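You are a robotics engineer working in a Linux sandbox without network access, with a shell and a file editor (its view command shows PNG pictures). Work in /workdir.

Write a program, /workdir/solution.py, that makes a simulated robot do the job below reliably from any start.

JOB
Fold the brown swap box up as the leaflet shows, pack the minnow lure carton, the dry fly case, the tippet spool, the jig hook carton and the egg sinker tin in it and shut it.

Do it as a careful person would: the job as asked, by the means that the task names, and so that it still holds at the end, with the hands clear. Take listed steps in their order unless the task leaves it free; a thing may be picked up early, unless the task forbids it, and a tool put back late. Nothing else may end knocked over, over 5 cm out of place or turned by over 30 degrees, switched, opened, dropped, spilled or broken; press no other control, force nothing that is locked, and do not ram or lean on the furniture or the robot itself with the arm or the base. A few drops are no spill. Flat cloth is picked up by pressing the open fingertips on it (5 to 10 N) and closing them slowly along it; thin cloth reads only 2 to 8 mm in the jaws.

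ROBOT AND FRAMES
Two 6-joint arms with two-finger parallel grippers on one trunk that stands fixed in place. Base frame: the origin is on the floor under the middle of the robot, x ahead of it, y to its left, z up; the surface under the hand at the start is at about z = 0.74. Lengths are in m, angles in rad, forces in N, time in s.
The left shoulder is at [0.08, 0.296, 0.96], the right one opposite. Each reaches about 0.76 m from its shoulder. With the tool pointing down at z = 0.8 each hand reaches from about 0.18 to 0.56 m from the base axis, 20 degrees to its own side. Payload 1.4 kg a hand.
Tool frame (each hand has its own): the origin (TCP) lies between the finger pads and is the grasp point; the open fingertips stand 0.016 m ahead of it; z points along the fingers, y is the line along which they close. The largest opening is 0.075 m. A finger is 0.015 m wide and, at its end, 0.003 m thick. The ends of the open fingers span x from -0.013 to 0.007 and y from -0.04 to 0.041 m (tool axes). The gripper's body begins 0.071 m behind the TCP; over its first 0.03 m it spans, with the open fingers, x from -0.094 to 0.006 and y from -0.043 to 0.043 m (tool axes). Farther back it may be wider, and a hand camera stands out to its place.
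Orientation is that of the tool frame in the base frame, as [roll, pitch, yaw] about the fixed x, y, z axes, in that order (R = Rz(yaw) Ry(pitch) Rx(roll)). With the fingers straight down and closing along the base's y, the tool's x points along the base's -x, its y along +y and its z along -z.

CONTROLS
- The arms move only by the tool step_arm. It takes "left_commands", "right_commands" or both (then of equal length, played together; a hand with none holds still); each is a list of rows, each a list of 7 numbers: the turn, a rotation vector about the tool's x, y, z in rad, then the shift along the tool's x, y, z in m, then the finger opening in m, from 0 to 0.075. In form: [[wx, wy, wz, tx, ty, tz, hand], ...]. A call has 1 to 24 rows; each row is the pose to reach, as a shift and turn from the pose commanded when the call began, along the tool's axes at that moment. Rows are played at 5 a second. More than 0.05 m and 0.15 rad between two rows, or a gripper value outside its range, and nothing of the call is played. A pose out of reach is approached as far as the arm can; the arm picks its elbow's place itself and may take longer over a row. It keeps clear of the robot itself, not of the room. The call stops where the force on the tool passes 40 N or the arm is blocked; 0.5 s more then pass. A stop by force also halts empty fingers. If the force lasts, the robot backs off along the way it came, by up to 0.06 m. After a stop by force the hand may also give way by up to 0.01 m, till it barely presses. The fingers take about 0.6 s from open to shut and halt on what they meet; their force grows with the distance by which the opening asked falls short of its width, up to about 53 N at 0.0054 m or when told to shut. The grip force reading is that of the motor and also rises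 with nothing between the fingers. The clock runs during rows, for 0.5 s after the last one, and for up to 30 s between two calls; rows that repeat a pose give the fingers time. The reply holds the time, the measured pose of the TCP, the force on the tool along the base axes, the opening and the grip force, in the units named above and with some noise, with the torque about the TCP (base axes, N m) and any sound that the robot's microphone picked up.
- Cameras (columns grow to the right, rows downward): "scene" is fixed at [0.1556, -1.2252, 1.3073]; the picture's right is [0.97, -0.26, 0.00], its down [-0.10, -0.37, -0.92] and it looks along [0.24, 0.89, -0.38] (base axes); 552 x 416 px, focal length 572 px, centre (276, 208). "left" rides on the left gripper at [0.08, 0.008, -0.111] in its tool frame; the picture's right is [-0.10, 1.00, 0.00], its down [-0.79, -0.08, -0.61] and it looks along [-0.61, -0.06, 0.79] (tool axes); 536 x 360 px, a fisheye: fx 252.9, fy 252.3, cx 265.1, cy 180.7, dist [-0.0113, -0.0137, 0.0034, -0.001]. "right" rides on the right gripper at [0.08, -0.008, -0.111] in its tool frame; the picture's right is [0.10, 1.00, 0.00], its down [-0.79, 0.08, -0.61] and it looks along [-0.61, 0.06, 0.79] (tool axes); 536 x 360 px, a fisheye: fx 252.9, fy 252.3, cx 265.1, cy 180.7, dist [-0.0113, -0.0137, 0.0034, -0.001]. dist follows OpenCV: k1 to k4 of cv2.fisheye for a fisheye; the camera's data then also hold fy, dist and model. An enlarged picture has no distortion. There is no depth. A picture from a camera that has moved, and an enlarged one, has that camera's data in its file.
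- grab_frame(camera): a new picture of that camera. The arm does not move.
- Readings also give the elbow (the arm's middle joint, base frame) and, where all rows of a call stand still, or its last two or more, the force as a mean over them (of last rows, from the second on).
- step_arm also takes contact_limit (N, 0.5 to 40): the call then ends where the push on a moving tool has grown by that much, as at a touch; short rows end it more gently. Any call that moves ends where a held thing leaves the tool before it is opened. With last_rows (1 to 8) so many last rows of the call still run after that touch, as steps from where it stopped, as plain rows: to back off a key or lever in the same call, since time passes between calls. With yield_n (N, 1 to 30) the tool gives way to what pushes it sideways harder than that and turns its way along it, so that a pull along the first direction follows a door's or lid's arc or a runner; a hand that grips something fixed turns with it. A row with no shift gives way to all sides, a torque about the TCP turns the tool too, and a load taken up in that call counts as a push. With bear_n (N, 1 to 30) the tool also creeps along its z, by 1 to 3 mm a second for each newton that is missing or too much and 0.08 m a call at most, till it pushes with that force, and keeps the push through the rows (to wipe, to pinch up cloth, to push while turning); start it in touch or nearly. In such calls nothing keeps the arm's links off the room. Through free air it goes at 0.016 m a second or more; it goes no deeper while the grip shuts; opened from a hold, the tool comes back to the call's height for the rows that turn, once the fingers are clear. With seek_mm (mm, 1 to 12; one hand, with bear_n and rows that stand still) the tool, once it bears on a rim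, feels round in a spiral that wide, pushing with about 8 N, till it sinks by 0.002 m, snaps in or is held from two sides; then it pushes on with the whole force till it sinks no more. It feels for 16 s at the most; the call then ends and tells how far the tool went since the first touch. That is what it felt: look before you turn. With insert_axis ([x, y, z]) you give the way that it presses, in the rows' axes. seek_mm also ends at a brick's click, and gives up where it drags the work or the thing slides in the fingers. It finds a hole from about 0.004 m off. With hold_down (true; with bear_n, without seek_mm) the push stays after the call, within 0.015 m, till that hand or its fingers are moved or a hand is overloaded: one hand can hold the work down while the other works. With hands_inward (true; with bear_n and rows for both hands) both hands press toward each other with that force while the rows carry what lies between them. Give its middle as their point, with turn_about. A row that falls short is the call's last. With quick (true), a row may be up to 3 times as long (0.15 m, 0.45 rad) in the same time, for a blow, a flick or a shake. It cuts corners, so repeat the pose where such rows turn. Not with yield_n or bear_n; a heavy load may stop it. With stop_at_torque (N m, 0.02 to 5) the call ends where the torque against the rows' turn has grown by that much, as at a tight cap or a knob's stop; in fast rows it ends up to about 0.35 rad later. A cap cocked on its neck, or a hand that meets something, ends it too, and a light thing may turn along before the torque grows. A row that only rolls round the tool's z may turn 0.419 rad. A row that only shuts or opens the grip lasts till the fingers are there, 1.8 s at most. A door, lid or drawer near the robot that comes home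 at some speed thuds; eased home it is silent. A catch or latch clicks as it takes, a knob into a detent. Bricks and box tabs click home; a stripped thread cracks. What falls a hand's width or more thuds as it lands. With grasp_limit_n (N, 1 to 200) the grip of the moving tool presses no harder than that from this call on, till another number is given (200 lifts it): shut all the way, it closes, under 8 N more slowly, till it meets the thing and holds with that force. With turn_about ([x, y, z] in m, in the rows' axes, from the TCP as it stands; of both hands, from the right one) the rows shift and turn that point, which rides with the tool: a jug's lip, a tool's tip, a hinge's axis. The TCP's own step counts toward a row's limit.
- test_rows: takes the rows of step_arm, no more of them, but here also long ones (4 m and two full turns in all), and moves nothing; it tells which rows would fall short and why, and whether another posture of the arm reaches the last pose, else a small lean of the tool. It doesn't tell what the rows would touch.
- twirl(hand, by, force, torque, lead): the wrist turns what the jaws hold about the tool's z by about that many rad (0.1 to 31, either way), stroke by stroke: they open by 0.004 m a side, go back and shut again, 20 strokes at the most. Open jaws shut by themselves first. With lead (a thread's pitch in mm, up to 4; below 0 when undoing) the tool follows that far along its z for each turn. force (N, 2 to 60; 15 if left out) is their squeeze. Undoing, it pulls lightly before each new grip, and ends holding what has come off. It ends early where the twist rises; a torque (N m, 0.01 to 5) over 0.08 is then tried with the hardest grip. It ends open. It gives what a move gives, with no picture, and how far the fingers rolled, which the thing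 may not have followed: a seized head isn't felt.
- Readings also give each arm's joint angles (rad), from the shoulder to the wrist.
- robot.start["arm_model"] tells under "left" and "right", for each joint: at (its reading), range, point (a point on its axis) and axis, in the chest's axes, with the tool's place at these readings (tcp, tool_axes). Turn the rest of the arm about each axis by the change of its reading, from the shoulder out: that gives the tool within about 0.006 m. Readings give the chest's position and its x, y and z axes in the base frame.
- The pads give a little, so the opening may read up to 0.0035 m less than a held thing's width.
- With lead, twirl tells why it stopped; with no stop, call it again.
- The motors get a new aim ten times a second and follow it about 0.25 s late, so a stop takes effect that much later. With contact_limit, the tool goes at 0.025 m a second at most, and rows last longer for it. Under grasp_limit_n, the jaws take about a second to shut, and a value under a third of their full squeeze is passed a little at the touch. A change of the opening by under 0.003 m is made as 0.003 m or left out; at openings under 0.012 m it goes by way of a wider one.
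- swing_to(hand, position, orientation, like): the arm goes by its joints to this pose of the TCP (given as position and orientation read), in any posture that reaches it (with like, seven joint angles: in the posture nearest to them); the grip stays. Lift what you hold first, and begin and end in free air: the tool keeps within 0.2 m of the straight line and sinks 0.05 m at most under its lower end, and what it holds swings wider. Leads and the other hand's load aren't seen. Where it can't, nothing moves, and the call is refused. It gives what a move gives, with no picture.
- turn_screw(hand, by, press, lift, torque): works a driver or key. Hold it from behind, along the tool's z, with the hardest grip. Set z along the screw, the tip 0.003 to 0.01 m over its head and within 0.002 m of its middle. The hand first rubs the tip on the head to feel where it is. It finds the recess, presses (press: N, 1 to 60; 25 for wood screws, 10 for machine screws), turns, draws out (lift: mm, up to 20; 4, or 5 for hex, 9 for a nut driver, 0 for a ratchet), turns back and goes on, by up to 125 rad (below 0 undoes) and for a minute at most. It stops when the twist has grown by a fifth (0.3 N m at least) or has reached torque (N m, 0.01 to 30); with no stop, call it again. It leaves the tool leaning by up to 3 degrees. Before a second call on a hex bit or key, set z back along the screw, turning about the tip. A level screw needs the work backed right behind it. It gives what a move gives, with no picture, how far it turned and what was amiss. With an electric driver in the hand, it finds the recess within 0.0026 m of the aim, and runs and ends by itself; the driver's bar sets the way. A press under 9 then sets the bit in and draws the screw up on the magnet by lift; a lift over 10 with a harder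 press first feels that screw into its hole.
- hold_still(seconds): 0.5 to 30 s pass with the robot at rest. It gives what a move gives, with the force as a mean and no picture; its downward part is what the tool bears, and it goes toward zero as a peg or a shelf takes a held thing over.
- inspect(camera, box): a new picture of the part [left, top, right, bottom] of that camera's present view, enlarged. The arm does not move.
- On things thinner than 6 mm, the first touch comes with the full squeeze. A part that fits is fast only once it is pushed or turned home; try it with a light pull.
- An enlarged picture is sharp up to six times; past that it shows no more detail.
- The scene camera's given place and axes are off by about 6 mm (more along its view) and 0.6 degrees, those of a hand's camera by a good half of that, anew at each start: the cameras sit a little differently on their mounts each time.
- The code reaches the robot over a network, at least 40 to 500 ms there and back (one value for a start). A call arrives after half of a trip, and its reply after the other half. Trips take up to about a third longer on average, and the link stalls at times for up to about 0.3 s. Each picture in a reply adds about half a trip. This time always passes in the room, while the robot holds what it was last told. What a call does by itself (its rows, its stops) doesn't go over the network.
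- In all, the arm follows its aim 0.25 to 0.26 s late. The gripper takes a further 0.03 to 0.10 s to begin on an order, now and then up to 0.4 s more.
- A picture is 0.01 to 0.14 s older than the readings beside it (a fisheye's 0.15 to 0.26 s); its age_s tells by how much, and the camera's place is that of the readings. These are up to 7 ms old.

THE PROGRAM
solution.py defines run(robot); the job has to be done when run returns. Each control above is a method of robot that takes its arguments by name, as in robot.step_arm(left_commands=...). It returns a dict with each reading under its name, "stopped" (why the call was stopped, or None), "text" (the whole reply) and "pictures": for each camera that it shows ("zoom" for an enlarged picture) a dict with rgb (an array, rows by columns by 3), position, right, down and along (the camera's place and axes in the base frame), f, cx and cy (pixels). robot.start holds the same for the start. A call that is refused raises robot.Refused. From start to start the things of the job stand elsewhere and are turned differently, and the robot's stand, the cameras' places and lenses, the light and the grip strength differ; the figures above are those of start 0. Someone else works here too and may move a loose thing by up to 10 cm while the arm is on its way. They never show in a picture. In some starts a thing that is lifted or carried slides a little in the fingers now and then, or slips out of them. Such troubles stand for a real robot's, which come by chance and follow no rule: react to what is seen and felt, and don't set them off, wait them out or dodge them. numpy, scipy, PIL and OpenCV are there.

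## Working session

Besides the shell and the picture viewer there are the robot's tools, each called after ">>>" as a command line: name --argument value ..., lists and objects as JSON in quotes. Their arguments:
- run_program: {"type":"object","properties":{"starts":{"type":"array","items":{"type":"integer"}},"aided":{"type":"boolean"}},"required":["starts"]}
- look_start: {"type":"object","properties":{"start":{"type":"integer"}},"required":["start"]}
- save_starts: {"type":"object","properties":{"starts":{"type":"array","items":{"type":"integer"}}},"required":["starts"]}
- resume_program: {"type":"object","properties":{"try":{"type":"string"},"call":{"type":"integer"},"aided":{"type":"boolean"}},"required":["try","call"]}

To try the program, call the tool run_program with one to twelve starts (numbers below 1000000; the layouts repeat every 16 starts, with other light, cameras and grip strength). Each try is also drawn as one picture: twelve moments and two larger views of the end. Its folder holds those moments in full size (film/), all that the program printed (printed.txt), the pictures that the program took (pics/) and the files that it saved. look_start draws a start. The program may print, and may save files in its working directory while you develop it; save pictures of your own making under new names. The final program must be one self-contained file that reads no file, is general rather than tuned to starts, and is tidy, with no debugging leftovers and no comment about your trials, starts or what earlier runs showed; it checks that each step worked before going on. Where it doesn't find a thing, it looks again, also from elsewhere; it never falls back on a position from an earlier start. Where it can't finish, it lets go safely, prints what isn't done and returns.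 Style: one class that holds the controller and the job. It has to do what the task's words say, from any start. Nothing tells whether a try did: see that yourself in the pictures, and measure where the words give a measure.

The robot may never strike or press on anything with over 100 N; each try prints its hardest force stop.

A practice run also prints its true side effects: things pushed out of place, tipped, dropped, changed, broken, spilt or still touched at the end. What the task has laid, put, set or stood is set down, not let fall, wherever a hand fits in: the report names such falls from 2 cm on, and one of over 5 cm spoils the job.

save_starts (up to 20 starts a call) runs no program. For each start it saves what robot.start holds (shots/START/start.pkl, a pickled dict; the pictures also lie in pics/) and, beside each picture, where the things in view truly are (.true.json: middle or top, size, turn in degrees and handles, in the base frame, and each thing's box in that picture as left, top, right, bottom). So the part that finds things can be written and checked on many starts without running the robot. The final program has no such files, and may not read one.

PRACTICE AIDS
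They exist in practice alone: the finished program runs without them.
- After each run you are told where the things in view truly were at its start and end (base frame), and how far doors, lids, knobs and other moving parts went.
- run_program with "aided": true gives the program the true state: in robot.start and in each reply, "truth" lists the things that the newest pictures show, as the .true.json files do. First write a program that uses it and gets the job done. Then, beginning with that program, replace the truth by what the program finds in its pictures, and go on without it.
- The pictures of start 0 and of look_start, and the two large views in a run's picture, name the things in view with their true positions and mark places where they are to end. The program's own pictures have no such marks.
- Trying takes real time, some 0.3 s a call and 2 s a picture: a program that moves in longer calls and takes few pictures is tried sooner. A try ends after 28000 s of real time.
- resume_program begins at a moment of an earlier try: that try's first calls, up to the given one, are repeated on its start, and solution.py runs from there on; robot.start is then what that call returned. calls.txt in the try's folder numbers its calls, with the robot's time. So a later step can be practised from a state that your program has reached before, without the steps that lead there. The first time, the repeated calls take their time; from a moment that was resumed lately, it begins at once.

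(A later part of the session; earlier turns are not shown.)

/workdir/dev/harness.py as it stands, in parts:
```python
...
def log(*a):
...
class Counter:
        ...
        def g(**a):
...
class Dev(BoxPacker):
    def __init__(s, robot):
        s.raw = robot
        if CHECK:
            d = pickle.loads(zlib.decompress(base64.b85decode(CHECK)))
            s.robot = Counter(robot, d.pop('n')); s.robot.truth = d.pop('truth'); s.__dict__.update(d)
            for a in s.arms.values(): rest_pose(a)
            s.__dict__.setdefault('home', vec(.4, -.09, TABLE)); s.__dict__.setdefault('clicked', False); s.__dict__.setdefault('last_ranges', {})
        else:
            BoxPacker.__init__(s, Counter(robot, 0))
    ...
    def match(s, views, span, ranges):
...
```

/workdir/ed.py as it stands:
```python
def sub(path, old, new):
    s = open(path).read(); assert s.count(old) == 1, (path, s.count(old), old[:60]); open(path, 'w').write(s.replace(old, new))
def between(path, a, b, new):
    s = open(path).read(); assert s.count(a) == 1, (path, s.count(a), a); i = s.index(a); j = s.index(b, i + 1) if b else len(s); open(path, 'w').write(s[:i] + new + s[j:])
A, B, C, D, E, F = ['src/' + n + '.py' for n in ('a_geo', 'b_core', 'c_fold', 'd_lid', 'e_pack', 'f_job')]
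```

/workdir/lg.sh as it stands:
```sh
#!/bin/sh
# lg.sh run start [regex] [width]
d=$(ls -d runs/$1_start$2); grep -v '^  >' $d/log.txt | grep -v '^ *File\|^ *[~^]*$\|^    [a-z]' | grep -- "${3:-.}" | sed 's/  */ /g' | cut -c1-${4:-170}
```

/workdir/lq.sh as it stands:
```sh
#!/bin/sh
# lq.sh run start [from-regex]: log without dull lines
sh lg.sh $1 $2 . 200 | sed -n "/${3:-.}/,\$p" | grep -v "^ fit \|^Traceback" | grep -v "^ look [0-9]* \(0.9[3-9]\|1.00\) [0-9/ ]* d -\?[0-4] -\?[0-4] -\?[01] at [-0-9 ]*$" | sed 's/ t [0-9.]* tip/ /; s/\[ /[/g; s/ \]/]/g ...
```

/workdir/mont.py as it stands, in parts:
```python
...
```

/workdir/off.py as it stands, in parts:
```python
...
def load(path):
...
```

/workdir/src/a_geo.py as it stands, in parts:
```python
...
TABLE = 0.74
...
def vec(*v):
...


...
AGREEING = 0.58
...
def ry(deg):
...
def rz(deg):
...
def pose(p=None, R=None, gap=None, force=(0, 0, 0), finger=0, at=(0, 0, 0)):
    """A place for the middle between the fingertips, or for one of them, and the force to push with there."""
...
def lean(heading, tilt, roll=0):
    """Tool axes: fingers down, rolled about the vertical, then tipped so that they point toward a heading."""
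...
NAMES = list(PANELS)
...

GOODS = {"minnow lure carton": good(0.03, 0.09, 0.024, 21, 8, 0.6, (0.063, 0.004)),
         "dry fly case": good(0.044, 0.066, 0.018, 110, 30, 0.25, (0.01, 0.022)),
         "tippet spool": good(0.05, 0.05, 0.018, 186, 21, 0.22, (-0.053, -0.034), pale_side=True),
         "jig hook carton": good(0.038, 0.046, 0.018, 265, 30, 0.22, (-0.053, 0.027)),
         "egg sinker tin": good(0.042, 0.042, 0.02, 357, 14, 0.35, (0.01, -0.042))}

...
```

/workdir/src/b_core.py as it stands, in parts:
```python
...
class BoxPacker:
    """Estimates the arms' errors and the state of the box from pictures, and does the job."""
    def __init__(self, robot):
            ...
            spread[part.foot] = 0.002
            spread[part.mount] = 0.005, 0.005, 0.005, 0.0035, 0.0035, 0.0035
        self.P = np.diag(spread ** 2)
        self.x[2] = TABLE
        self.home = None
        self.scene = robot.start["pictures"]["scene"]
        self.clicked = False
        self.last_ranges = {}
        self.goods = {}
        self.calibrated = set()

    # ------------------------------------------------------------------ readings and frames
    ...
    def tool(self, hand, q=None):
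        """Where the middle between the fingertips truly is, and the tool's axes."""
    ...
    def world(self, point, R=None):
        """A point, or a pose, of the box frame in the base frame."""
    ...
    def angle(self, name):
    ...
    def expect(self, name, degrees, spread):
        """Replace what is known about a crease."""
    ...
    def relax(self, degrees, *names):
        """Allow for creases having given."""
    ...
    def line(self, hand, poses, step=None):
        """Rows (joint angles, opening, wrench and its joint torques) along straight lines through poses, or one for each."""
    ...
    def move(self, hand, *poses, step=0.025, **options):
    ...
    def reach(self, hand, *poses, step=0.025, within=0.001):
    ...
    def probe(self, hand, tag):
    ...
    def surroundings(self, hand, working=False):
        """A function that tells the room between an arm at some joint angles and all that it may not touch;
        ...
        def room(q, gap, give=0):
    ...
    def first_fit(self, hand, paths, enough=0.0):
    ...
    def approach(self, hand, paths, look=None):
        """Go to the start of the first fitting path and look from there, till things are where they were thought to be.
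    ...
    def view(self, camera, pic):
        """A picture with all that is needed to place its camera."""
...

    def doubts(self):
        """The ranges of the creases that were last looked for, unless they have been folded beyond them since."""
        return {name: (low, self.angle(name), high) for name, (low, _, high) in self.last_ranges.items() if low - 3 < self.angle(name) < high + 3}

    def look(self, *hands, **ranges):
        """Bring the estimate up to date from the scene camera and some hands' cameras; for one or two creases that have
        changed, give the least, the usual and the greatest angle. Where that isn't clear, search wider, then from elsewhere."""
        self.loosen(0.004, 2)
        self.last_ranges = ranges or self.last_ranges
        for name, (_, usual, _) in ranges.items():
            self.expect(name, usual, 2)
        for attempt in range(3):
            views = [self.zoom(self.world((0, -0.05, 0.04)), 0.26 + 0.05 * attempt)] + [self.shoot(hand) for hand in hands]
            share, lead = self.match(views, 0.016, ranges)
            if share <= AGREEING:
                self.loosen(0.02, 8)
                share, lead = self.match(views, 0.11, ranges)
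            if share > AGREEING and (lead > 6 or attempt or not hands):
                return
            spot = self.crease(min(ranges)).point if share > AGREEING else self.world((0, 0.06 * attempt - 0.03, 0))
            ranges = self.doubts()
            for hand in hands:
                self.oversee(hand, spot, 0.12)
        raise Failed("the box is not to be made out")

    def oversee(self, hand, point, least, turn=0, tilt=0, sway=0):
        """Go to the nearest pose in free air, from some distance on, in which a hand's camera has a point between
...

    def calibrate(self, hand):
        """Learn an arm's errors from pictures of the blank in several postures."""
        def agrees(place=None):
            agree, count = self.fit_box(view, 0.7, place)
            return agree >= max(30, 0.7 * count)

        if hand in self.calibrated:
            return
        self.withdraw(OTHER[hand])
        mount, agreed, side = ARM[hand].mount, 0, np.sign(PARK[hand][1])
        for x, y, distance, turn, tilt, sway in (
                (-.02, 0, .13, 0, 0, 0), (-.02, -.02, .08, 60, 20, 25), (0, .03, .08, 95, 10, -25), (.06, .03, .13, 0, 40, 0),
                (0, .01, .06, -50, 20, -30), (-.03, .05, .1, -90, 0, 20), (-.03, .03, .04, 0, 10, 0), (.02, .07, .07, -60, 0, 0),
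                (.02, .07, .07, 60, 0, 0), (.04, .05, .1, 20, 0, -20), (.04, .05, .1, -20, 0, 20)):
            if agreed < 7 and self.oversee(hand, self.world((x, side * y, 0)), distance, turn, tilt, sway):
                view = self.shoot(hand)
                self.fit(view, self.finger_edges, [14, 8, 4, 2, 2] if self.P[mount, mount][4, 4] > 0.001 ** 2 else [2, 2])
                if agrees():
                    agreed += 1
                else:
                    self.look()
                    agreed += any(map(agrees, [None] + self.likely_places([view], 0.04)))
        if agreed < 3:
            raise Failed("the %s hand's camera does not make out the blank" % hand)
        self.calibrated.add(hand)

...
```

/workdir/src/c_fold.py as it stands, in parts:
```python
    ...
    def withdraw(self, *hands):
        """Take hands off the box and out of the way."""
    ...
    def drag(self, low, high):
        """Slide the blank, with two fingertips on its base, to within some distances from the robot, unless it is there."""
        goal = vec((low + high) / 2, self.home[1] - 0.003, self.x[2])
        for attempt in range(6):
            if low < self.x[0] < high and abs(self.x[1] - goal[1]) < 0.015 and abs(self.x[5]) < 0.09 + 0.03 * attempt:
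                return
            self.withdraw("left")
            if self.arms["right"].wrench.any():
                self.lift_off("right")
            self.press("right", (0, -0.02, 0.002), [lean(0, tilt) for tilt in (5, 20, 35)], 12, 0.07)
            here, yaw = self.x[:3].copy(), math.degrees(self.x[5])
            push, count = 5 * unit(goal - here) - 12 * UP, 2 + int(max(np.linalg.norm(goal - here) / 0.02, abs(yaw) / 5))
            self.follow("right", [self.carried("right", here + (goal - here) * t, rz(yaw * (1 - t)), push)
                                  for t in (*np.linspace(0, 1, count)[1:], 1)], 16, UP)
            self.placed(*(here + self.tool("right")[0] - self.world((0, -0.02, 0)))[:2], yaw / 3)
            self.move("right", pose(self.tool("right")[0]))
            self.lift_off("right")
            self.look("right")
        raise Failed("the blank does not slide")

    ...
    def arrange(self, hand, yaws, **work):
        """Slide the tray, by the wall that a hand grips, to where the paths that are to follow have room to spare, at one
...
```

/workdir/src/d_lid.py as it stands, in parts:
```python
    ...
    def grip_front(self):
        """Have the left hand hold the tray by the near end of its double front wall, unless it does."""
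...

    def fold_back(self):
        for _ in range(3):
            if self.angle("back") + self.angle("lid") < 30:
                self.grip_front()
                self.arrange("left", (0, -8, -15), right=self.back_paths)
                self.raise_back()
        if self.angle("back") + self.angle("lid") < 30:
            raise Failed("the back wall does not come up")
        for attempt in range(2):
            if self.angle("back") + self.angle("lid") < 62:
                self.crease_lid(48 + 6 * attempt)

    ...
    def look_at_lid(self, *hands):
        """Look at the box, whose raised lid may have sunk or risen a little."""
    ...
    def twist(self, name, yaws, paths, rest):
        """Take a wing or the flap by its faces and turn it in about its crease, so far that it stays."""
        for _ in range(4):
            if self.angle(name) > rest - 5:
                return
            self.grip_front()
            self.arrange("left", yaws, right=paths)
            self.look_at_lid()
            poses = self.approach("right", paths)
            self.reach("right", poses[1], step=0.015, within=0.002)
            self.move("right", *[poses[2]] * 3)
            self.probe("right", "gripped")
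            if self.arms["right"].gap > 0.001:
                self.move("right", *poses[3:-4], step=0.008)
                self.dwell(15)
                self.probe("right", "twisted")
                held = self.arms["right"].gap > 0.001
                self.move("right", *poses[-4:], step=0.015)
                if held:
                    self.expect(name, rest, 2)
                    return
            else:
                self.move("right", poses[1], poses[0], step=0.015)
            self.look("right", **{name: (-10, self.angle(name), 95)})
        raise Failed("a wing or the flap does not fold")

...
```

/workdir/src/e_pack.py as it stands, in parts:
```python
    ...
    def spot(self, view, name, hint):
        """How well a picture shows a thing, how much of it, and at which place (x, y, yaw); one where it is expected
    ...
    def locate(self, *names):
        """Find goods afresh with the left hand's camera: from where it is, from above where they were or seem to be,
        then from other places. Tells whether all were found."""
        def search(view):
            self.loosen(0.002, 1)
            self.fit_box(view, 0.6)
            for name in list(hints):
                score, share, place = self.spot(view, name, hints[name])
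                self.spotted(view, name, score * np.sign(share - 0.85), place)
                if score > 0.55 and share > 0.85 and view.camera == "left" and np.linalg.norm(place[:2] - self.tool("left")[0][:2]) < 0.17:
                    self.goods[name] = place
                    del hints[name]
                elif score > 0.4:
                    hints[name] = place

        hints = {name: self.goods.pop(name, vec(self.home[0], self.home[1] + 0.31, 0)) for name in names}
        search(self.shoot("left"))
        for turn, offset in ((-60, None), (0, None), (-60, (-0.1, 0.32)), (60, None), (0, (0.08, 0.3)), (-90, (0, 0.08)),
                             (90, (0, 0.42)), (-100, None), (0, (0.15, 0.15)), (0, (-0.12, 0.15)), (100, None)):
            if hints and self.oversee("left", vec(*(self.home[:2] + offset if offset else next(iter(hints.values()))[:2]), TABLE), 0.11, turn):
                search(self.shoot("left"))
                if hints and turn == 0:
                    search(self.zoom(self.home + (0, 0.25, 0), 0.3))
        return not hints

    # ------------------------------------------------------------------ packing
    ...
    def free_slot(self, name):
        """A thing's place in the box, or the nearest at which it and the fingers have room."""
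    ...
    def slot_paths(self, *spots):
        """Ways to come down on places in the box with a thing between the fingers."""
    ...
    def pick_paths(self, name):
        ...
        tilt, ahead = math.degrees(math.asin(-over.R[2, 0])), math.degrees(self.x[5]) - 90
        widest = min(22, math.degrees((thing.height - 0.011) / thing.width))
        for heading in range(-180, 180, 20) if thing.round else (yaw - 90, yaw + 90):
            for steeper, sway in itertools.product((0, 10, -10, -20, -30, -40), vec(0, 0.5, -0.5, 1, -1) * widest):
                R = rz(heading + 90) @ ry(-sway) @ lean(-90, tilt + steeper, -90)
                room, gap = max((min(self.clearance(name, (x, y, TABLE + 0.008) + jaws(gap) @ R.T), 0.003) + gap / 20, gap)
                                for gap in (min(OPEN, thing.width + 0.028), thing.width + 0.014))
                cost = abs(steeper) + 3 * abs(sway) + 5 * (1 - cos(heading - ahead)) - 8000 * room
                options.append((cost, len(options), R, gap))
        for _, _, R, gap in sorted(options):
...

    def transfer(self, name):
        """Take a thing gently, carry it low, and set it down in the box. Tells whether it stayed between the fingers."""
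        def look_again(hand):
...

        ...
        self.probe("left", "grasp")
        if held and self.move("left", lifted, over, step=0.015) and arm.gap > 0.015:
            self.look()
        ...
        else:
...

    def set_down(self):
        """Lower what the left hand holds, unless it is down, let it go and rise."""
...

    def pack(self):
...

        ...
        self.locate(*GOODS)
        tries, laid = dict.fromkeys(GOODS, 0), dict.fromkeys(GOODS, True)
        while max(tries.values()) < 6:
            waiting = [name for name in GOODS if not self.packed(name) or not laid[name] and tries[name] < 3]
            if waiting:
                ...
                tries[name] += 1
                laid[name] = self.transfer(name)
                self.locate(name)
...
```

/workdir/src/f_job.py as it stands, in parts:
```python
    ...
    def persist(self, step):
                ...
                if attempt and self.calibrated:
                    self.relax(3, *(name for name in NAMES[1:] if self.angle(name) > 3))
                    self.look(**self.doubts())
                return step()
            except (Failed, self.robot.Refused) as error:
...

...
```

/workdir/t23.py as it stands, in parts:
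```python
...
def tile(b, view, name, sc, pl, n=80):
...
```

View /workdir/v/a.jpg

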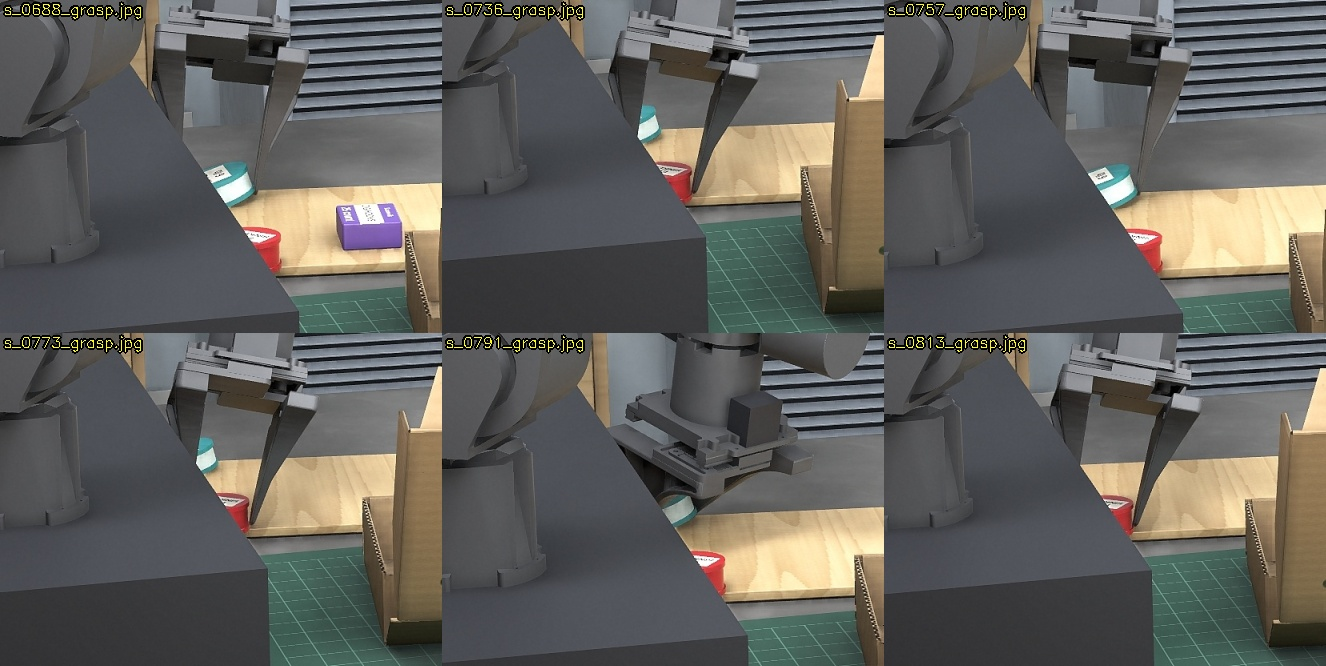

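```bash
cd /workdir && cat > t31.py <<'EOF'
from off import *
def ck(path):
    b=BoxPacker.__new__(BoxPacker); d=pickle.load(open(path,'rb')); b.__dict__.update(d); return b
b=ck('runs/057_start25/ck_pack.pkl'); room=b.surroundings('left',True); a=b.arms['left']
for name,(x,y) in (('tin',(.216,.003)),('spool',(.227,.169)),('spool',(.208,.151))):
    w=.042 if name=='tin' else .05
    print(name,x,y)
    for sway in (0,-5,5):
      res=[]
      for heading in range(-180,180,10):
        for tilt in range(-40,51,5):
            R=rz(heading+90)@ry(-sway)@lean(-90,tilt,-90); gap=w+.02
            try: rows=b.line('left',[pose(vec(x,y,TABLE+z),R,gap) for z in (.08,.036,.006)])
            except Failed: continue
            re=min(r.reach/4-.012 for r in rows); ro=min(room(r.q,r.grip)-.009 for r in rows)
            res.append((min(re,ro),heading,tilt,re,ro))
      res.sort(reverse=True)
      print('  sway',sway,' '.join('(%d,%d: %.0f %.0f)'%(h,t,re*1e3,ro*1e3) for _,h,t,re,ro in res[:14]))
      print('      tilt>=0',' '.join('(%d,%d: %.0f %.0f)'%(h,t,re*1e3,ro*1e3) for _,h,t,re,ro in [r for r in res if r[2]>=0][:8]))
EOF
python3 t31.py
```

```text
tin 0.216 0.003
  sway 0 (-40,-20: 14 13) (-30,-20: 24 10) (-50,-20: 8 13) (-20,-20: 38 8) (-10,-20: 53 7) (-50,-15: 39 7) (0,-20: 72 7) (10,-20: 92 7) (20,-20: 115 7) (30,-20: 139 7) (40,-20: 135 7) (50,-20: 89 7) (60,-20: 40 6) (-60,-20: 5 6)
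      tilt>=0 (-150,35: 42 -7) (-160,35: -7 -4) (-70,0: 129 -9) (-160,30: 9 -10) (-140,35: 94 -11) (-80,0: 130 -12) (-80,5: 159 -13) (-90,0: 131 -14)
  sway -5 (-40,-20: 23 16) (-50,-15: 43 13) (-50,-20: 12 13) (-60,-15: 37 9) (-40,-15: 53 8) (-60,-10: 67 6) (-60,-20: 5 9) (-30,-20: 37 5) (-20,-20: 54 5) (-10,-20: 73 5) (-30,-15: 65 5) (0,-20: 94 5) (10,-20: 118 5) (20,-20: 143 5)
      tilt>=0 (-70,0: 124 -3) (-150,35: 45 -4) (-160,35: -1 -4) (-140,35: 94 -5) (-80,0: 120 -6) (-160,30: 14 -7) (-80,5: 149 -7) (-70,5: 154 -7)
  sway 5 (50,-15: 79 10) (-30,-20: 11 8) (60,-15: 33 8) (-20,-20: 20 8) (-10,-20: 33 7) (0,-20: 49 7) (40,-15: 122 6) (60,-10: 24 5) (10,-20: 67 4) (20,-20: 87 4) (30,-20: 110 4) (-40,-20: 4 9) (40,-20: 134 4) (50,-20: 89 4)
      tilt>=0 (-150,35: 39 -11) (60,0: 3 -12) (-160,30: 5 -12) (-160,35: -13 -5) (-70,0: 133 -15) (-140,35: 94 -17) (-130,40: 138 -17) (-140,40: 79 -17)
spool 0.227 0.169
  sway 0 (-50,-15: 107 13) (50,-15: 122 11) (-60,-15: 110 9) (-40,-15: 106 9) (60,-15: 104 8) (40,-15: 140 8) (-40,-20: 85 7) (-30,-20: 85 7) (-50,-20: 86 7) (-20,-20: 88 7) (-60,-20: 90 7) (-10,-20: 93 7) (0,-20: 100 7) (10,-20: 108 7)
      tilt>=0 (-70,0: 135 -3) (70,0: 81 -4) (-80,0: 131 -7) (-80,5: 112 -8) (80,0: 36 -8) (-70,5: 114 -8) (80,5: 17 -9) (-90,0: 125 -9)
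  sway -5 (-40,-15: 104 13) (-50,-15: 103 13) (-60,-15: 103 13) (-60,-10: 122 11) (-30,-15: 108 10) (-50,-10: 123 9) (-70,-15: 105 7) (-60,-5: 142 7) (-20,-15: 113 7) (-70,-10: 123 5) (40,-20: 136 5) (-10,-15: 120 5) (30,-20: 147 5) (50,-20: 114 5)
      tilt>=0 (-70,0: 146 2) (-70,5: 127 0) (-80,0: 145 -1) (-80,5: 127 -2) (-90,5: 127 -3) (-90,10: 113 -3) (-80,10: 110 -3) (-90,0: 142 -3)
  sway 5 (50,-15: 142 13) (60,-15: 125 13) (40,-15: 134 12) (60,-10: 120 10) (30,-15: 125 9) (50,-10: 135 7) (-50,-15: 110 7) (20,-15: 117 6) (70,-15: 106 6) (60,-5: 117 5) (-40,-15: 106 5) (-60,-15: 116 5) (-60,-20: 95 5) (-50,-20: 89 5)
      tilt>=0 (70,0: 83 1) (70,5: 65 -1) (80,0: 41 -2) (80,5: 24 -3) (90,0: -2 -4) (80,10: 6 -4) (60,0: 116 -5) (70,10: 47 -6)
spool 0.208 0.151
  sway 0 (-30,-20: 88 7) (-20,-20: 92 7) (-10,-20: 98 7) (0,-20: 106 7) (10,-20: 116 7) (20,-20: 127 7) (30,-20: 140 7) (-40,-20: 86 5) (40,-20: 136 4) (-40,-15: 107 3) (-30,-15: 108 3) (-20,-15: 112 3) (-10,-15: 117 3) (0,-15: 123 3)
      tilt>=0 (-40,0: 138 -17) (-50,0: 138 -17) (-30,0: 137 -17) (-20,0: 135 -17) (-10,0: 131 -17) (0,0: 127 -17) (-60,0: 137 -17) (10,0: 121 -17)
  sway -5 (30,-20: 140 5) (20,-20: 143 5) (10,-20: 129 5) (0,-20: 117 5) (-10,-20: 107 5) (-20,-20: 98 5) (-30,-20: 91 5) (-40,-20: 86 5) (-40,-15: 107 4) (40,-20: 119 4) (-30,-15: 112 3) (-20,-15: 118 2) (-10,-15: 126 2) (0,-15: 135 2)
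      tilt>=0 (-60,0: 143 -16) (-70,0: 144 -16) (-130,40: 4 -17) (-50,0: 141 -18) (-40,0: 137 -18) (-30,0: 133 -18) (-20,0: 127 -18) (-10,0: 120 -18)
  sway 5 (-40,-20: 84 5) (-30,-20: 83 4) (-20,-20: 85 4) (-10,-20: 89 4) (0,-20: 94 4) (10,-20: 102 4) (20,-20: 111 4) (30,-20: 122 4) (40,-20: 135 4) (40,-15: 141 3) (-40,-15: 105 2) (-30,-15: 103 2) (-20,-15: 104 2) (-10,-15: 106 2)
      tilt>=0 (60,0: 96 -17) (-40,0: 141 -18) (-30,0: 143 -18) (-50,0: 137 -18) (-20,0: 144 -18) (-10,0: 144 -18) (70,0: 55 -18) (0,0: 142 -18)
```

```bash
cd /workdir && cat > /tmp/e.py <<'EOF'
from ed import *
sub(A, "(0.063, 0.004)", "(0.063, 0.002)")
sub(A, "(0.01, 0.022)", "(0.01, 0.018)")
sub(A, "(-0.053, -0.034)", "(-0.053, -0.036)")
sub(A, "(-0.053, 0.027)", "(-0.053, 0.022)")
sub(A, "(0.01, -0.042)", "(0.01, -0.043)")
sub(B, "        self.goods = {}\n", "        self.goods = {}\n        self.laid = {}\n")
sub(E, '''        then from other places. Tells whether all were found."""''',
 '''        then from other places. What was laid in the box and shows nowhere else is still there. Tells whether all were found."""''')
sub(E, '''                if score > 0.55 and share > 0.85 and view.camera == "left" and np.linalg.norm(place[:2] - self.tool("left")[0][:2]) < 0.17:
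''', '''                close = view.camera == "left" and np.linalg.norm(place[:2] - self.tool("left")[0][:2]) < 0.17
                if close and score > max(0.55, 1.42 - share):
''')
sub(E, "score * np.sign(share - 0.85)", "score * np.sign(share + score - 1.42 if score > 0.55 else 1)")
sub(E, '''        hints = {name: self.goods.pop(name, vec(self.home[0], self.home[1] + 0.31, 0)) for name in names}
''', '''        def as_laid(names):
            return {name: vec(*self.world(self.laid[name])[:2], math.degrees(self.x[5])) for name in names if name in self.laid}

        hints = {name: self.goods.pop(name, vec(self.home[0], self.home[1] + 0.31, 0)) for name in names}
        hints.update(as_laid(names))
''')
sub(E, "        return not hints\n", "        self.goods.update(as_laid(hints))\n        return all(name in self.goods for name in names)\n")
between(E, "        widest = min(22", "                R = rz(heading + 90)", '''        sways = [0] if thing.round else vec(0, 0.5, -0.5, 1, -1) * min(22, math.degrees((thing.height - 0.011) / thing.width))
        for heading in range(-180, 180, 10) if thing.round else (yaw - 90, yaw + 90):
            for slant, sway in itertools.product((tilt, tilt + 10, tilt - 10, 5, -5, -15, -20), sways):
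''')
sub(E, "lean(-90, tilt + steeper, -90)", "lean(-90, slant, -90)")
sub(E, "abs(steeper) + 3", "abs(slant - tilt) + 3")
between(E, '''        if held and self.move("left", lifted''', '''    def set_down''', '''        self.laid.pop(name, None)
        if held and self.move("left", lifted, over, step=0.015) and arm.gap > 0.015:
            self.look()
            slot = self.free_slot(name)
            over, above, down = self.first_fit("left", self.slot_paths(slot))
            if self.reach("left", over, above, step=0.012, within=0.0015) and self.move("left", down, down, step=0.005) and arm.gap > 0.015:
                self.laid[name] = slot
            self.probe("left", "laid")
        self.goods[name][:2] = self.tool("left")[0][:2]
        self.set_down()

''')
sub(E, " and set it down in the box. Tells whether it stayed between the fingers.", " and set it down in the box; it counts as laid if it stayed between the fingers.")
sub(E, "        tries, laid = dict.fromkeys(GOODS, 0), dict.fromkeys(GOODS, True)\n", "        tries = dict.fromkeys(GOODS, 0)\n")
sub(E, "not laid[name] and tries", "name not in self.laid and tries")
sub(E, "laid[name] = self.transfer(name)", "self.transfer(name)")
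EOF
PYTHONPATH=. python3 /tmp/e.py; cat t23.py | sed -n 1,16p; cat > t32.py <<'EOF'
"""t32.py RUN/START/N:initial ... : detector on one view"""
from off import *
from t23 import tile
tiles=[]
for a in sys.argv[1:]:
    k,i=a.split(':'); r,s,n=k.split('/'); b,views,T,fresh,d=load('runs/%s_start%s/g_%04d.pkl'%(r,s,int(n))); v=views[0]; b.home=d['home']; b.goods={}
    name=[g for g in GOODS if g[0]==i][0]; t=d['truth'][name]; off=b.x[:2]-d['truth']['brown swap box']['centre'][:2]
    sc,sh,pl=b.spot(v,name,vec(*(t['centre'][:2]+off),t['yaw']-90)); print(a,round(sc,2),round(sh,2),((pl[:2]-t['centre'][:2]-off)*1e3).round())
    tiles.append(tile(b,v,name,sc,pl,250))
while len(tiles)%6: tiles.append(0*tiles[0])
cv2.imwrite('v/a.jpg',np.vstack([np.hstack(tiles[i:i+6]) for i in range(0,len(tiles),6)]))
EOF
python3 t32.py 057/26/687:j 057/26/714:e 057/30/691:m 057/30/842:m 057/30/846:m 057/30/849:m
```

```text
from off import *
import json
from multiprocessing import Pool
def tile(b, view, name, sc, pl, n=80):
    if pl is None: return np.zeros((n, n, 3), np.uint8)
    t = GOODS[name]; eye, ax, _ = b.camera(view)
    uv = np.concatenate([project(view.pic, (t.rim @ rz(pl[2]).T + (*pl[:2], TABLE + .006 + h) - eye) @ ax) for h in (0, t.height)])
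    c = (uv.max(0) + uv.min(0)) / 2; k = n / (np.ptp(uv, axis=0).max() * 1.4)
    im = cv2.warpAffine(view.pic['rgb'][:, :, ::-1], np.array([[k, 0, n / 2 - k * c[0]], [0, k, n / 2 - k * c[1]]]), (n, n))
    cv2.polylines(im, [cv2.convexHull(((uv - c) * k + n / 2).round().astype(np.int32))], True, (255, 0, 0), 1)
    cv2.putText(im, '%.0f' % (sc * 100), (1, 11), 0, .4, (0, 0, 255) if sc < .5 else (0, 0, 0), 1)
    return im
def one(s):
    st = pickle.load(open('shots/%d/start.pkl' % s, 'rb'))
    b = BoxPacker(SimpleNamespace(start=st)); T = {}
    for cam in ('scene', 'left', 'right'): T.update({t['name']: t for t in json.load(open('shots/%d/pics/000_%s.true.json' % (s, cam)))['things']})
057/26/687:j 0.66 1.0 [ 7. -4.]
057/26/714:e 0.69 1.0 [7. 6.]
057/30/691:m 0.61 1.0 [-0. -1.]
057/30/842:m 0.62 0.6 [-3.  2.]
057/30/846:m 0.32 1.0 [-2. 12.]
057/30/849:m 0.53 0.4 [ 4. 12.]
```

View /workdir/v/a.jpg

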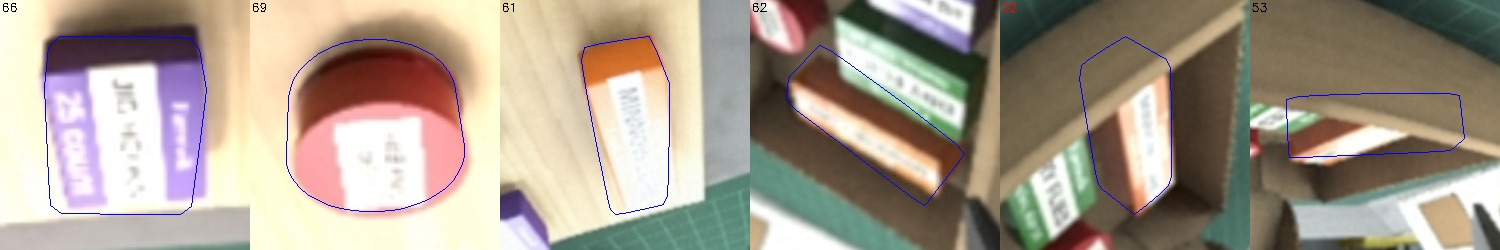

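```bash
cd /workdir && cat > /tmp/e.py <<'EOF'
from ed import *
between(B, "    def doubts(self):", "    def look(self", '''    def doubts(self):
        """The ranges of the creases that a mishap may have changed: the back wall's and the lid's once the tray is locked,
        till then those that were last looked for, unless they have been folded beyond them since."""
        ranges = dict(back=(0, 0, 91), lid=(0, 0, 95)) if self.clicked else self.last_ranges
        return {name: (low, self.angle(name), high) for name, (low, _, high) in ranges.items() if low - 6 < self.angle(name) < high + 3}

''')
sub(B, '''            ranges = self.doubts()
            for hand in hands:
''', '''            ranges = ranges if share > AGREEING else self.doubts()
            for hand in hands:
''')
sub(D, '''            self.grip_front()
            self.arrange("left", yaws, right=paths)
            self.look_at_lid()
            poses = self.approach("right", paths)
''', '''            self.fold_back(52)
            self.grip_front()
            self.arrange("left", yaws, right=paths)
            poses = self.approach("right", paths, self.look_at_lid)
''')
sub(D, '''            self.look("right", **{name: (-10, self.angle(name), 95)})
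''', '''            self.survey("right")
            self.look("right", **{name: (-10, self.angle(name), 95)})
''')
sub(D, "    def fold_back(self):\n", '    def fold_back(self, least=62):\n        """Raise the back wall and the lid till the lid stands at some angle to the table."""\n')
sub(D, 'self.angle("lid") < 62:', 'self.angle("lid") < least:')
sub(B, "    def calibrate(self, hand):", '''    def survey(self, hand):
        """After a mishap, find the box and its doubtful creases again from above."""
        self.relax(3, *(name for name in NAMES[1:] if self.angle(name) > 3))
        self.oversee(hand, self.world((0, -0.03, 0.03)), 0.15)
        self.look(hand, **self.doubts())

    def calibrate(self, hand):''')
sub(F, '''                    self.relax(3, *(name for name in NAMES[1:] if self.angle(name) > 3))
                    self.look(**self.doubts())
''', '''                    self.survey("right")
                    self.withdraw("right")
''')
sub(D, '''            self.withdraw("left")
            self.look(back=(40, 50, 91), lid=(30, 48, 95))
''', '''            self.survey("left")
''')
EOF
PYTHONPATH=. python3 /tmp/e.py; sed -i "s/s.__dict__.setdefault('last_ranges', {})/s.__dict__.setdefault('last_ranges', {}); s.__dict__.setdefault('laid', {})/" dev/harness.py
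cat > t33.py <<'EOF'
"""replay the wing-stage looks with lid ranges"""
from off import *
from multiprocessing import Pool
def one(f):
    b,views,T,fresh,d=load(f)
    if len(views)<2 or d['span']>.02: return
    a0=b.angle('back'),b.angle('lid')
    r={n:b.angle(n)+vec(-14,0,9) for n in('back','lid')}
    for n in r: b.expect(n,r[n][1],2)
    t=time.process_time(); s,l=b.match(views,.016,r)
    return '%s %s yaw %.0f share %.2f lead %.0f from %.0f %.0f to %.0f %.0f true %.0f%s %.0f%s  %.1fs'%(f.split('/')[1],f[-11:-7],math.degrees(b.x[5]),s,l,*a0,b.angle('back'),b.angle('lid'),T['back'],'' if 'back' in fresh else '?',T['lid'],'' if 'lid' in fresh else '?',time.process_time()-t)
if __name__=='__main__':
    fs=[]
    for run in sorted(glob.glob('runs/057_start*')):
        L=open(run+'/log.txt').read(); a=int(re.search(r'MARK fold_back (\d+)',L).group(1)); m=re.search(r'MARK fold_wings (\d+)',L); e=int(m.group(1)) if m else 505
        fs+=[f for f in sorted(glob.glob(run+'/m_*')) if a+8<int(f.split('m_')[-1][:4])<e]
    with Pool(2) as p: print('\n'.join(filter(None,p.map(one,fs))))
EOF
OMP_NUM_THREADS=1 python3 t33.py
```

```text
057_start17 0583 yaw -50 share 0.76 lead 15 from 43 28 to 43 28 true 46? 24?  1.2s
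057_start17 0597 yaw -50 share 0.82 lead 177 from 44 27 to 44 26 true 46? 23?  1.3s
057_start17 0611 yaw 0 share 0.80 lead 8 from 44 26 to 44 26 true 46? 22?  0.8s
057_start18 0527 yaw -50 share 0.81 lead 48 from 48 24 to 48 24 true 46? 24?  0.9s
057_start18 0544 yaw -50 share 0.83 lead 2 from 52 18 to 52 18 true 46? 25?  1.2s
057_start18 0558 yaw -1 share 0.86 lead inf from 48 19 to 47 20 true 45? 23  1.0s
057_start21 0564 yaw -50 share 0.80 lead 47 from 46 24 to 46 24 true 46 23?  1.2s
057_start21 0580 yaw -49 share 0.80 lead 32 from 45 23 to 49 18 true 44 23?  1.3s
057_start21 0596 yaw -1 share 0.85 lead 52 from 36 31 to 37 30 true 42? 22  0.9s
057_start24 0488 yaw -50 share 0.67 lead inf from 58 12 to 58 11 true 46? 24?  0.7s
057_start24 0503 yaw -49 share 0.81 lead 59 from 44 14 to 50 19 true 46? 24?  0.9s
057_start25 0561 yaw -50 share 0.84 lead 14 from 47 25 to 47 25 true 47? 25?  0.9s
057_start25 0575 yaw -50 share 0.87 lead 36 from 47 26 to 47 25 true 47? 24?  1.1s
057_start25 0589 yaw -0 share 0.88 lead 15 from 46 24 to 47 23 true 46? 23  1.0s
057_start26 0523 yaw -50 share 0.87 lead 16 from 47 22 to 47 22 true 45? 24?  1.0s
057_start26 0538 yaw -60 share 0.83 lead 87 from 46 23 to 46 23 true 45? 23?  0.9s
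057_start26 0552 yaw -1 share 0.83 lead 50 from 46 22 to 46 23 true 44? 24  1.1s
057_start30 0633 yaw -60 share 0.83 lead 81 from 46 28 to 44 30 true 47? 27?  1.3s
057_start30 0648 yaw -50 share 0.75 lead inf from 47 27 to 48 26 true 47? 26?  1.0s
057_start30 0662 yaw -1 share 0.87 lead 35 from 51 22 to 54 18 true 47? 27?  1.0s
057_start39 0552 yaw -50 share 0.76 lead 36 from 44 27 to 45 27 true 46 26?  0.9s
057_start39 0566 yaw -50 share 0.75 lead 9 from 46 27 to 46 26 true 46 25?  1.0s
057_start39 0580 yaw -1 share 0.85 lead 20 from 46 26 to 47 25 true 47? 25  1.2s
057_start47 0467 yaw -50 share 0.83 lead 40 from 48 22 to 48 22 true 46? 24?  1.2s
057_start47 0483 yaw -50 share 0.84 lead 31 from 47 22 to 47 22 true 45? 23?  1.3s
057_start47 0498 yaw -0 share 0.79 lead inf from 46 22 to 46 22 true 45? 22?  0.9s
057_start9 0567 yaw -50 share 0.84 lead 34 from 45 26 to 45 25 true 47? 24?  1.0s
057_start9 0583 yaw -69 share 0.80 lead 58 from 45 23 to 45 22 true 44? 24?  1.3s
057_start9 0600 yaw -1 share 0.92 lead 33 from 44 22 to 44 23 true 43? 24  1.1s
```

```bash
cd /workdir && sh lq.sh 057 30 "look 02[2-3]" | head -8; python3 rc.py 057 30 238 246 left; for s in 39 9; do sh lq.sh 057 $s "== shut" | cut -c1-135; done
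```

```text
# 243 STOP stopped in row 7 (left hand): the arm was blocked (hand on something outside); the command
 remark sync left True
 remark sync right True
# 275 overfold right  [-79.6 -53.7 21.8] miss [-4.4 1.4 -3.3] [0.3 1. -0.4] F [-9.1 1.2 9.3] gap 0.0 grip 42.3
 look 0279 0.90 lead 39 d 2 1 0 at 405 -298 -0 sideN 82/83
MARK fold_sides 280 464.7 real 583 cpu 15
===== fold_ears
 look 0284 0.92 288/304 253/287 d 0 -1 0 at 405 -299 -0 
239 tip [ 400.7 -247.    75.5] cmd- [-1. -4. -2.] z [ 0.31 -0.56 -0.77] yz -33.8 dq [  3.  10.  -4. -14.  -4.   9.] F [-4.5  6.5 -0.6] ff [0. 0. 0.] gap 0.0
241 tip [ 403.3 -248.2   15.3] cmd- [  1.   6. -13.] z [ 0.32 -0.56 -0.77] yz -33.7 dq [ -6.  13.  20. -19.   5.   5.] F [ 0.2 -1.1  2.8] ff [0. 0. 0.] gap 0.0
242 tip [ 402.5 -246.     4.3] cmd- [ -4.   9. -22.] z [ 0.31 -0.56 -0.77] yz -33.8 dq [-3. 31.  8. -1. -2. -7.] F [-5.2  5.2  3.5] ff [ 0.  0. -1.] gap 0.0
243 tip [ 404.1 -252.1   11.2] cmd- [-104.  178. -183.] z [ 0.32 -0.6  -0.73] yz -36.7 dq [ -1. 239.  89. 416. 118. -74.] F [-5.5  9.3  4.8] ff [  0.   0. -28.] gap 0.0
244 tip [ 403.5 -251.8   11. ] cmd- [-103.  178. -182.] z [ 0.31 -0.6  -0.74] yz -36.5 dq [ -1. 237.  96. 405. 120. -74.] F [ 0.  -0.4 -1.4] ff [  0.   0. -28.] gap 0.0
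245 tip [ 404.  -250.7    9.7] cmd- [ 0. -0.  1.] z [ 0.31 -0.59 -0.74] yz -36.4 dq [ 0. -1.  0.  0.  0.  0.] F [ 0.6  0.2 -0.5] ff [0. 0. 0.] gap 0.0
246 tip [ 395.2 -238.8  -13.7] cmd- [ -95.  162. -158.] z [ 0.29 -0.57 -0.77] yz -34.2 dq [ -6. 191. 130. 320.  96. -55.] F [ 2.5 -2.8 26. ] ff [  0.    0.  -25.2] gap 0.0
===== shut
 look 0760 0.84 lead 12 d -8 5 1 at 380 -160 -11 back 36/39 lid 26/22
 look 0765 0.86 323/366 358/425 d 6 -6 0 at 386 -166 -11 flap 58/65
# 772 backed left  [1.5 77. 36.4] miss [0.1 -2.8 -4.5] [1. -0.5 0.2] F [-2.9 2.9 13.5] gap 0.0129 grip 4.3
# 774 raised right  [-1. -68.9 54.1] miss [-1.8 -4.1 -5.9] [-1.1 0.5 -0.] F [0.1 -6.7 2.3] gap 0.07 grip 1.4
# 777 over right  [-1.7 -58.4 44.5] miss [-2.5 -4. -5.5] [-1.4 0.5 0.3] F [-1.2 -2.1 -0.7] gap 0.0697 grip 0.4
 look 0783 0.91 lead 2 d -4 -6 0 at 382 -172 -10 lid 74/73 flap 57/65
 look 0787 0.87 lead 168 d 1 1 0 at 383 -172 -10 lid 74/73 flap 57/65
# 794 bent left  [0.1 53.3 67.4] miss [-2.5 -14.5 4.8] [-2.9 0.1 -0.2] F [-5.9 16.8 3.6] gap 0.0 grip 39.4
# 796 tucked left  [0.2 60. 47.1] miss [-1.9 -11.8 4.9] [-2.4 0.1 -0.3] F [2.9 7.9 3.9] gap 0.0 grip 39.2
 look 0805 0.86 lead 162 d 0 5 -1 at 384 -167 -11 back 72/73 lid 62/60
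 look 0808 0.87 lead 101 d -0 0 0 at 383 -166 -10 back 51/51 lid 46/48
 look 0811 0.80 lead 109 d -4 4 -0 at 380 -162 -11 back 50/51 lid 48/48
 look 0816 0.74 326/374 350/536 d 4 -3 0 at 384 -166 -10 
# 823 backed left  [-2.5 77.1 36.3] miss [-3.8 -2. -4.5] [0.6 0.1 -0.2] F [-1.6 2.8 13.7] gap 0.0129 grip 4.1
# 825 raised right  [1.9 -67.2 43.8] miss [0.3 -9. -10.4] [-3. -0.5 0.2] F [-1.6 -7.2 3.2] gap 0.0704 grip 1.8
# 828 over right  [-2.3 -57.6 44.3] miss [-3. -3.2 -5.7] [-1. 0.7 0.1] F [-0.1 -1.4 -1.] gap 0.07 grip 0.5
 look 0834 0.89 lead inf d -2 -5 0 at 382 -171 -10 lid 74/73 flap 69/70
# 841 bent left  [0.4 53.6 66.4] miss [-2.1 -14.3 3.8] [-2.5 -0.1 -0.1] F [-5.5 16.5 2.2] gap 0.0 grip 40.5
# 843 tucked left  [0.8 59.9 45.4] miss [-1.4 -12. 3.3] [-2.4 -0.4 -0.1] F [2.1 8.6 3.9] gap 0.0 grip 40.2
 look 0852 0.91 lead 94 d 1 1 -0 at 383 -170 -10 back 86/86 lid 85/84 flap 71/90
 look 0857 0.95 318/345 170/170 d -1 1 0 at 382 -169 -10 flap 70/90
# 861 home left  [-0.4 67.1 46.6] miss [-0.6 -0.8 0.7] [-0. 0.1 -0.4] F [1.1 -3. 10.7] gap 0.018 grip 0.0
 look 0867 0.90 lead 218 d -1 -2 -0 at 382 -171 -11 lid 92/93 flap 69/87
MARK shut 869 1503.1 real 2303 cpu 81
===== shut
 look 0824 0.79 lead 113 d -5 2 1 at 380 -177 -9 back 41/37 lid 14/20 flap 58/66
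 look 0829 0.74 112/113 317/463 d 5 -4 -1 at 385 -181 -10 flap 58/66
# 836 backed left  [-1. 77.7 36.8] miss [-2.2 -1.6 -4.2] [1. -0. 0.1] F [-3.5 5.4 14.7] gap 0.0129 grip 5.0
# 838 raised right  [-0.9 -68. 58.3] miss [-1.3 -3.2 -1.7] [-0.1 0.4 -0.1] F [-2.3 -3.6 2.9] gap 0.0699 grip 1.0
# 841 over right  [-1. -57.2 43.7] miss [-1.5 -3.1 -6.2] [-1. 0.2 0.1] F [2.1 -1.6 0.5] gap 0.0699 grip 0.1
 look 0847 0.96 lead 13 d -1 -7 -0 at 384 -187 -10 lid 74/73 flap 57/65
# 854 bent left  [-2.6 52.2 69.3] miss [-5.3 -15. 6.6] [-2.7 0.2 -0.5] F [4.2 6.4 3.5] gap 0.0 grip 46.3
# 856 tucked left  [0.5 61.3 48.3] miss [-1.4 -10.5 6.] [-2.4 0.1 -0.8] F [-3.4 13. 3.6] gap 0.0 grip 45.4
 look 0865 0.78 lead 188 d 2 6 -0 at 385 -181 -10 back 74/73 lid 58/59
 look 0868 0.96 lead 77 d 1 3 -1 at 386 -178 -11 back 49/51 lid 50/47
 look 0871 0.82 lead 133 d -6 0 2 at 381 -178 -9 back 50/51 lid 47/47
 look 0876 0.60 170/173 251/528 d 4 -1 -1 at 385 -179 -10 
# 883 backed left  [0.5 80.3 37.2] miss [-0.3 0.8 -3.8] [1.1 -0.3 0.4] F [-1.3 4.2 15.5] gap 0.0125 grip 4.7
# 885 raised right  [-0.6 -65.4 47.4] miss [-1.6 -5.8 -7.8] [-1.7 -0.4 0.1] F [1.7 -5.3 1.] gap 0.0707 grip 0.4
# 888 over right  [-3.5 -55.4 43.2] miss [-3.7 -0.8 -6.8] [-0.7 0.3 0.1] F [3.1 -3. 1.] gap 0.0703 grip 0.6
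 look 0894 0.92 lead 43 d -1 -5 0 at 384 -184 -10 lid 74/74 flap 64/70
# 896 bent left  [-7.2 52.3 65.6] miss [-9.9 -14.2 3.7] [-2. 1.4 -0.5] F [-0.9 11.6 3.8] gap 0.0 grip 46.1
# 898 tucked left  [-2.4 60.6 47.5] miss [-4.5 -10.7 5.2] [-2.8 0.6 -0.5] F [3. 7.5 5.1] gap 0.0 grip 45.8
 look 0907 0.88 lead 86 d 4 4 -0 at 388 -180 -10 back 87/86 lid 79/82
 look 0912 0.92 217/234 189/208 d -4 0 -0 at 385 -180 -10 
# 916 home left  [-1.3 71.6 45.8] miss [-0.8 3.9 -0.3] [0.6 0.5 0.] F [-2.3 1.2 9.5] gap 0.0179 grip 0.0
 look 0922 0.90 lead 122 d 2 -1 -0 at 387 -181 -11 lid 93/93
MARK shut 924 1553.0 real 2325 cpu 79
```

```bash
cd /workdir && for s in 39 9 25 21 17 18 30 47; do grep "^    \(bent\|tucked\)" runs/057_start$s/log.txt | sed 's/[bf]ear[NF] [-0-9]* //g; s/side[NF] [-0-9]* //g; s/\(front\|top\|inner\) [-0-9]* //g' | sed "s/^ */$s /"; done; d=runs/057_start39; e=runs/057_start9; python3 mont.py v/a.jpg 3 0.9 $d/s_0795_bent.jpg $d/s_0797_tucked.jpg $d/s_0844_tucked.jpg $e/s_0855_bent.jpg $e/s_0857_tucked.jpg $e/s_0899_tucked.jpg
```

```text
39 bent back 84 wingF 88 lid 75 flap 124 wingN 88 ([0.384, -0.169, 0.741], 169.0, 0)
39 tucked back 86 wingF 88 lid 81 flap 116 wingN 88 ([0.384, -0.169, 0.741], 169.0, 0)
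39 bent back 85 wingF 88 lid 77 flap 122 wingN 88 ([0.383, -0.171, 0.741], 170.0, 0)
39 tucked back 86 wingF 88 lid 84 flap 114 wingN 88 ([0.383, -0.171, 0.741], 170.0, 0)
9 bent back 84 lid 75 flap 124 wingN 88 ([0.381, -0.18, 0.741], 171.0, 0)
9 tucked back 86 lid 81 flap 116 wingN 88 ([0.381, -0.178, 0.741], 170.0, 0)
9 bent back 85 lid 76 flap 122 wingN 88 ([0.382, -0.178, 0.741], 171.0, 0)
9 tucked back 86 lid 82 flap 116 wingN 88 ([0.383, -0.177, 0.741], 170.0, 0)
25 bent back 85 wingF 88 lid 78 flap 121 wingN 88 ([0.383, -0.181, 0.742], 170.0, 0)
25 tucked back 86 lid 82 flap 116 wingN 88 ([0.384, -0.18, 0.741], 170.0, 0)
21 bent back 85 wingF 89 lid 77 flap 121 wingN 87 ([0.427, -0.091, 0.741], 179.0, 0)
21 tucked back 86 lid 85 flap 113 wingN 87 ([0.427, -0.092, 0.741], 179.0, 0)
17 bent back 85 lid 76 flap 122 wingN 88 ([0.415, -0.203, 0.741], 164.0, 0)
17 tucked back 86 lid 85 flap 112 wingN 88 ([0.415, -0.203, 0.741], 164.0, 0)
18 bent back 85 wingF 88 lid 78 flap 121 wingN 89 ([0.411, -0.109, 0.741], 178.0, 0)
18 tucked back 86 wingF 88 lid 86 flap 112 wingN 88 ([0.411, -0.112, 0.741], 178.0, 0)
30 bent back 85 lid 76 flap 122 ([0.398, -0.214, 0.741], 161.0, 0)
30 tucked back 86 lid 84 flap 113 ([0.397, -0.214, 0.741], 161.0, 0)
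47 bent back 85 lid 76 flap 124 wingN 88 ([0.417, -0.101, 0.741], 180.0, 0)
47 tucked back 86 lid 82 flap 116 wingN 88 ([0.417, -0.101, 0.741], 180.0, 0)
```

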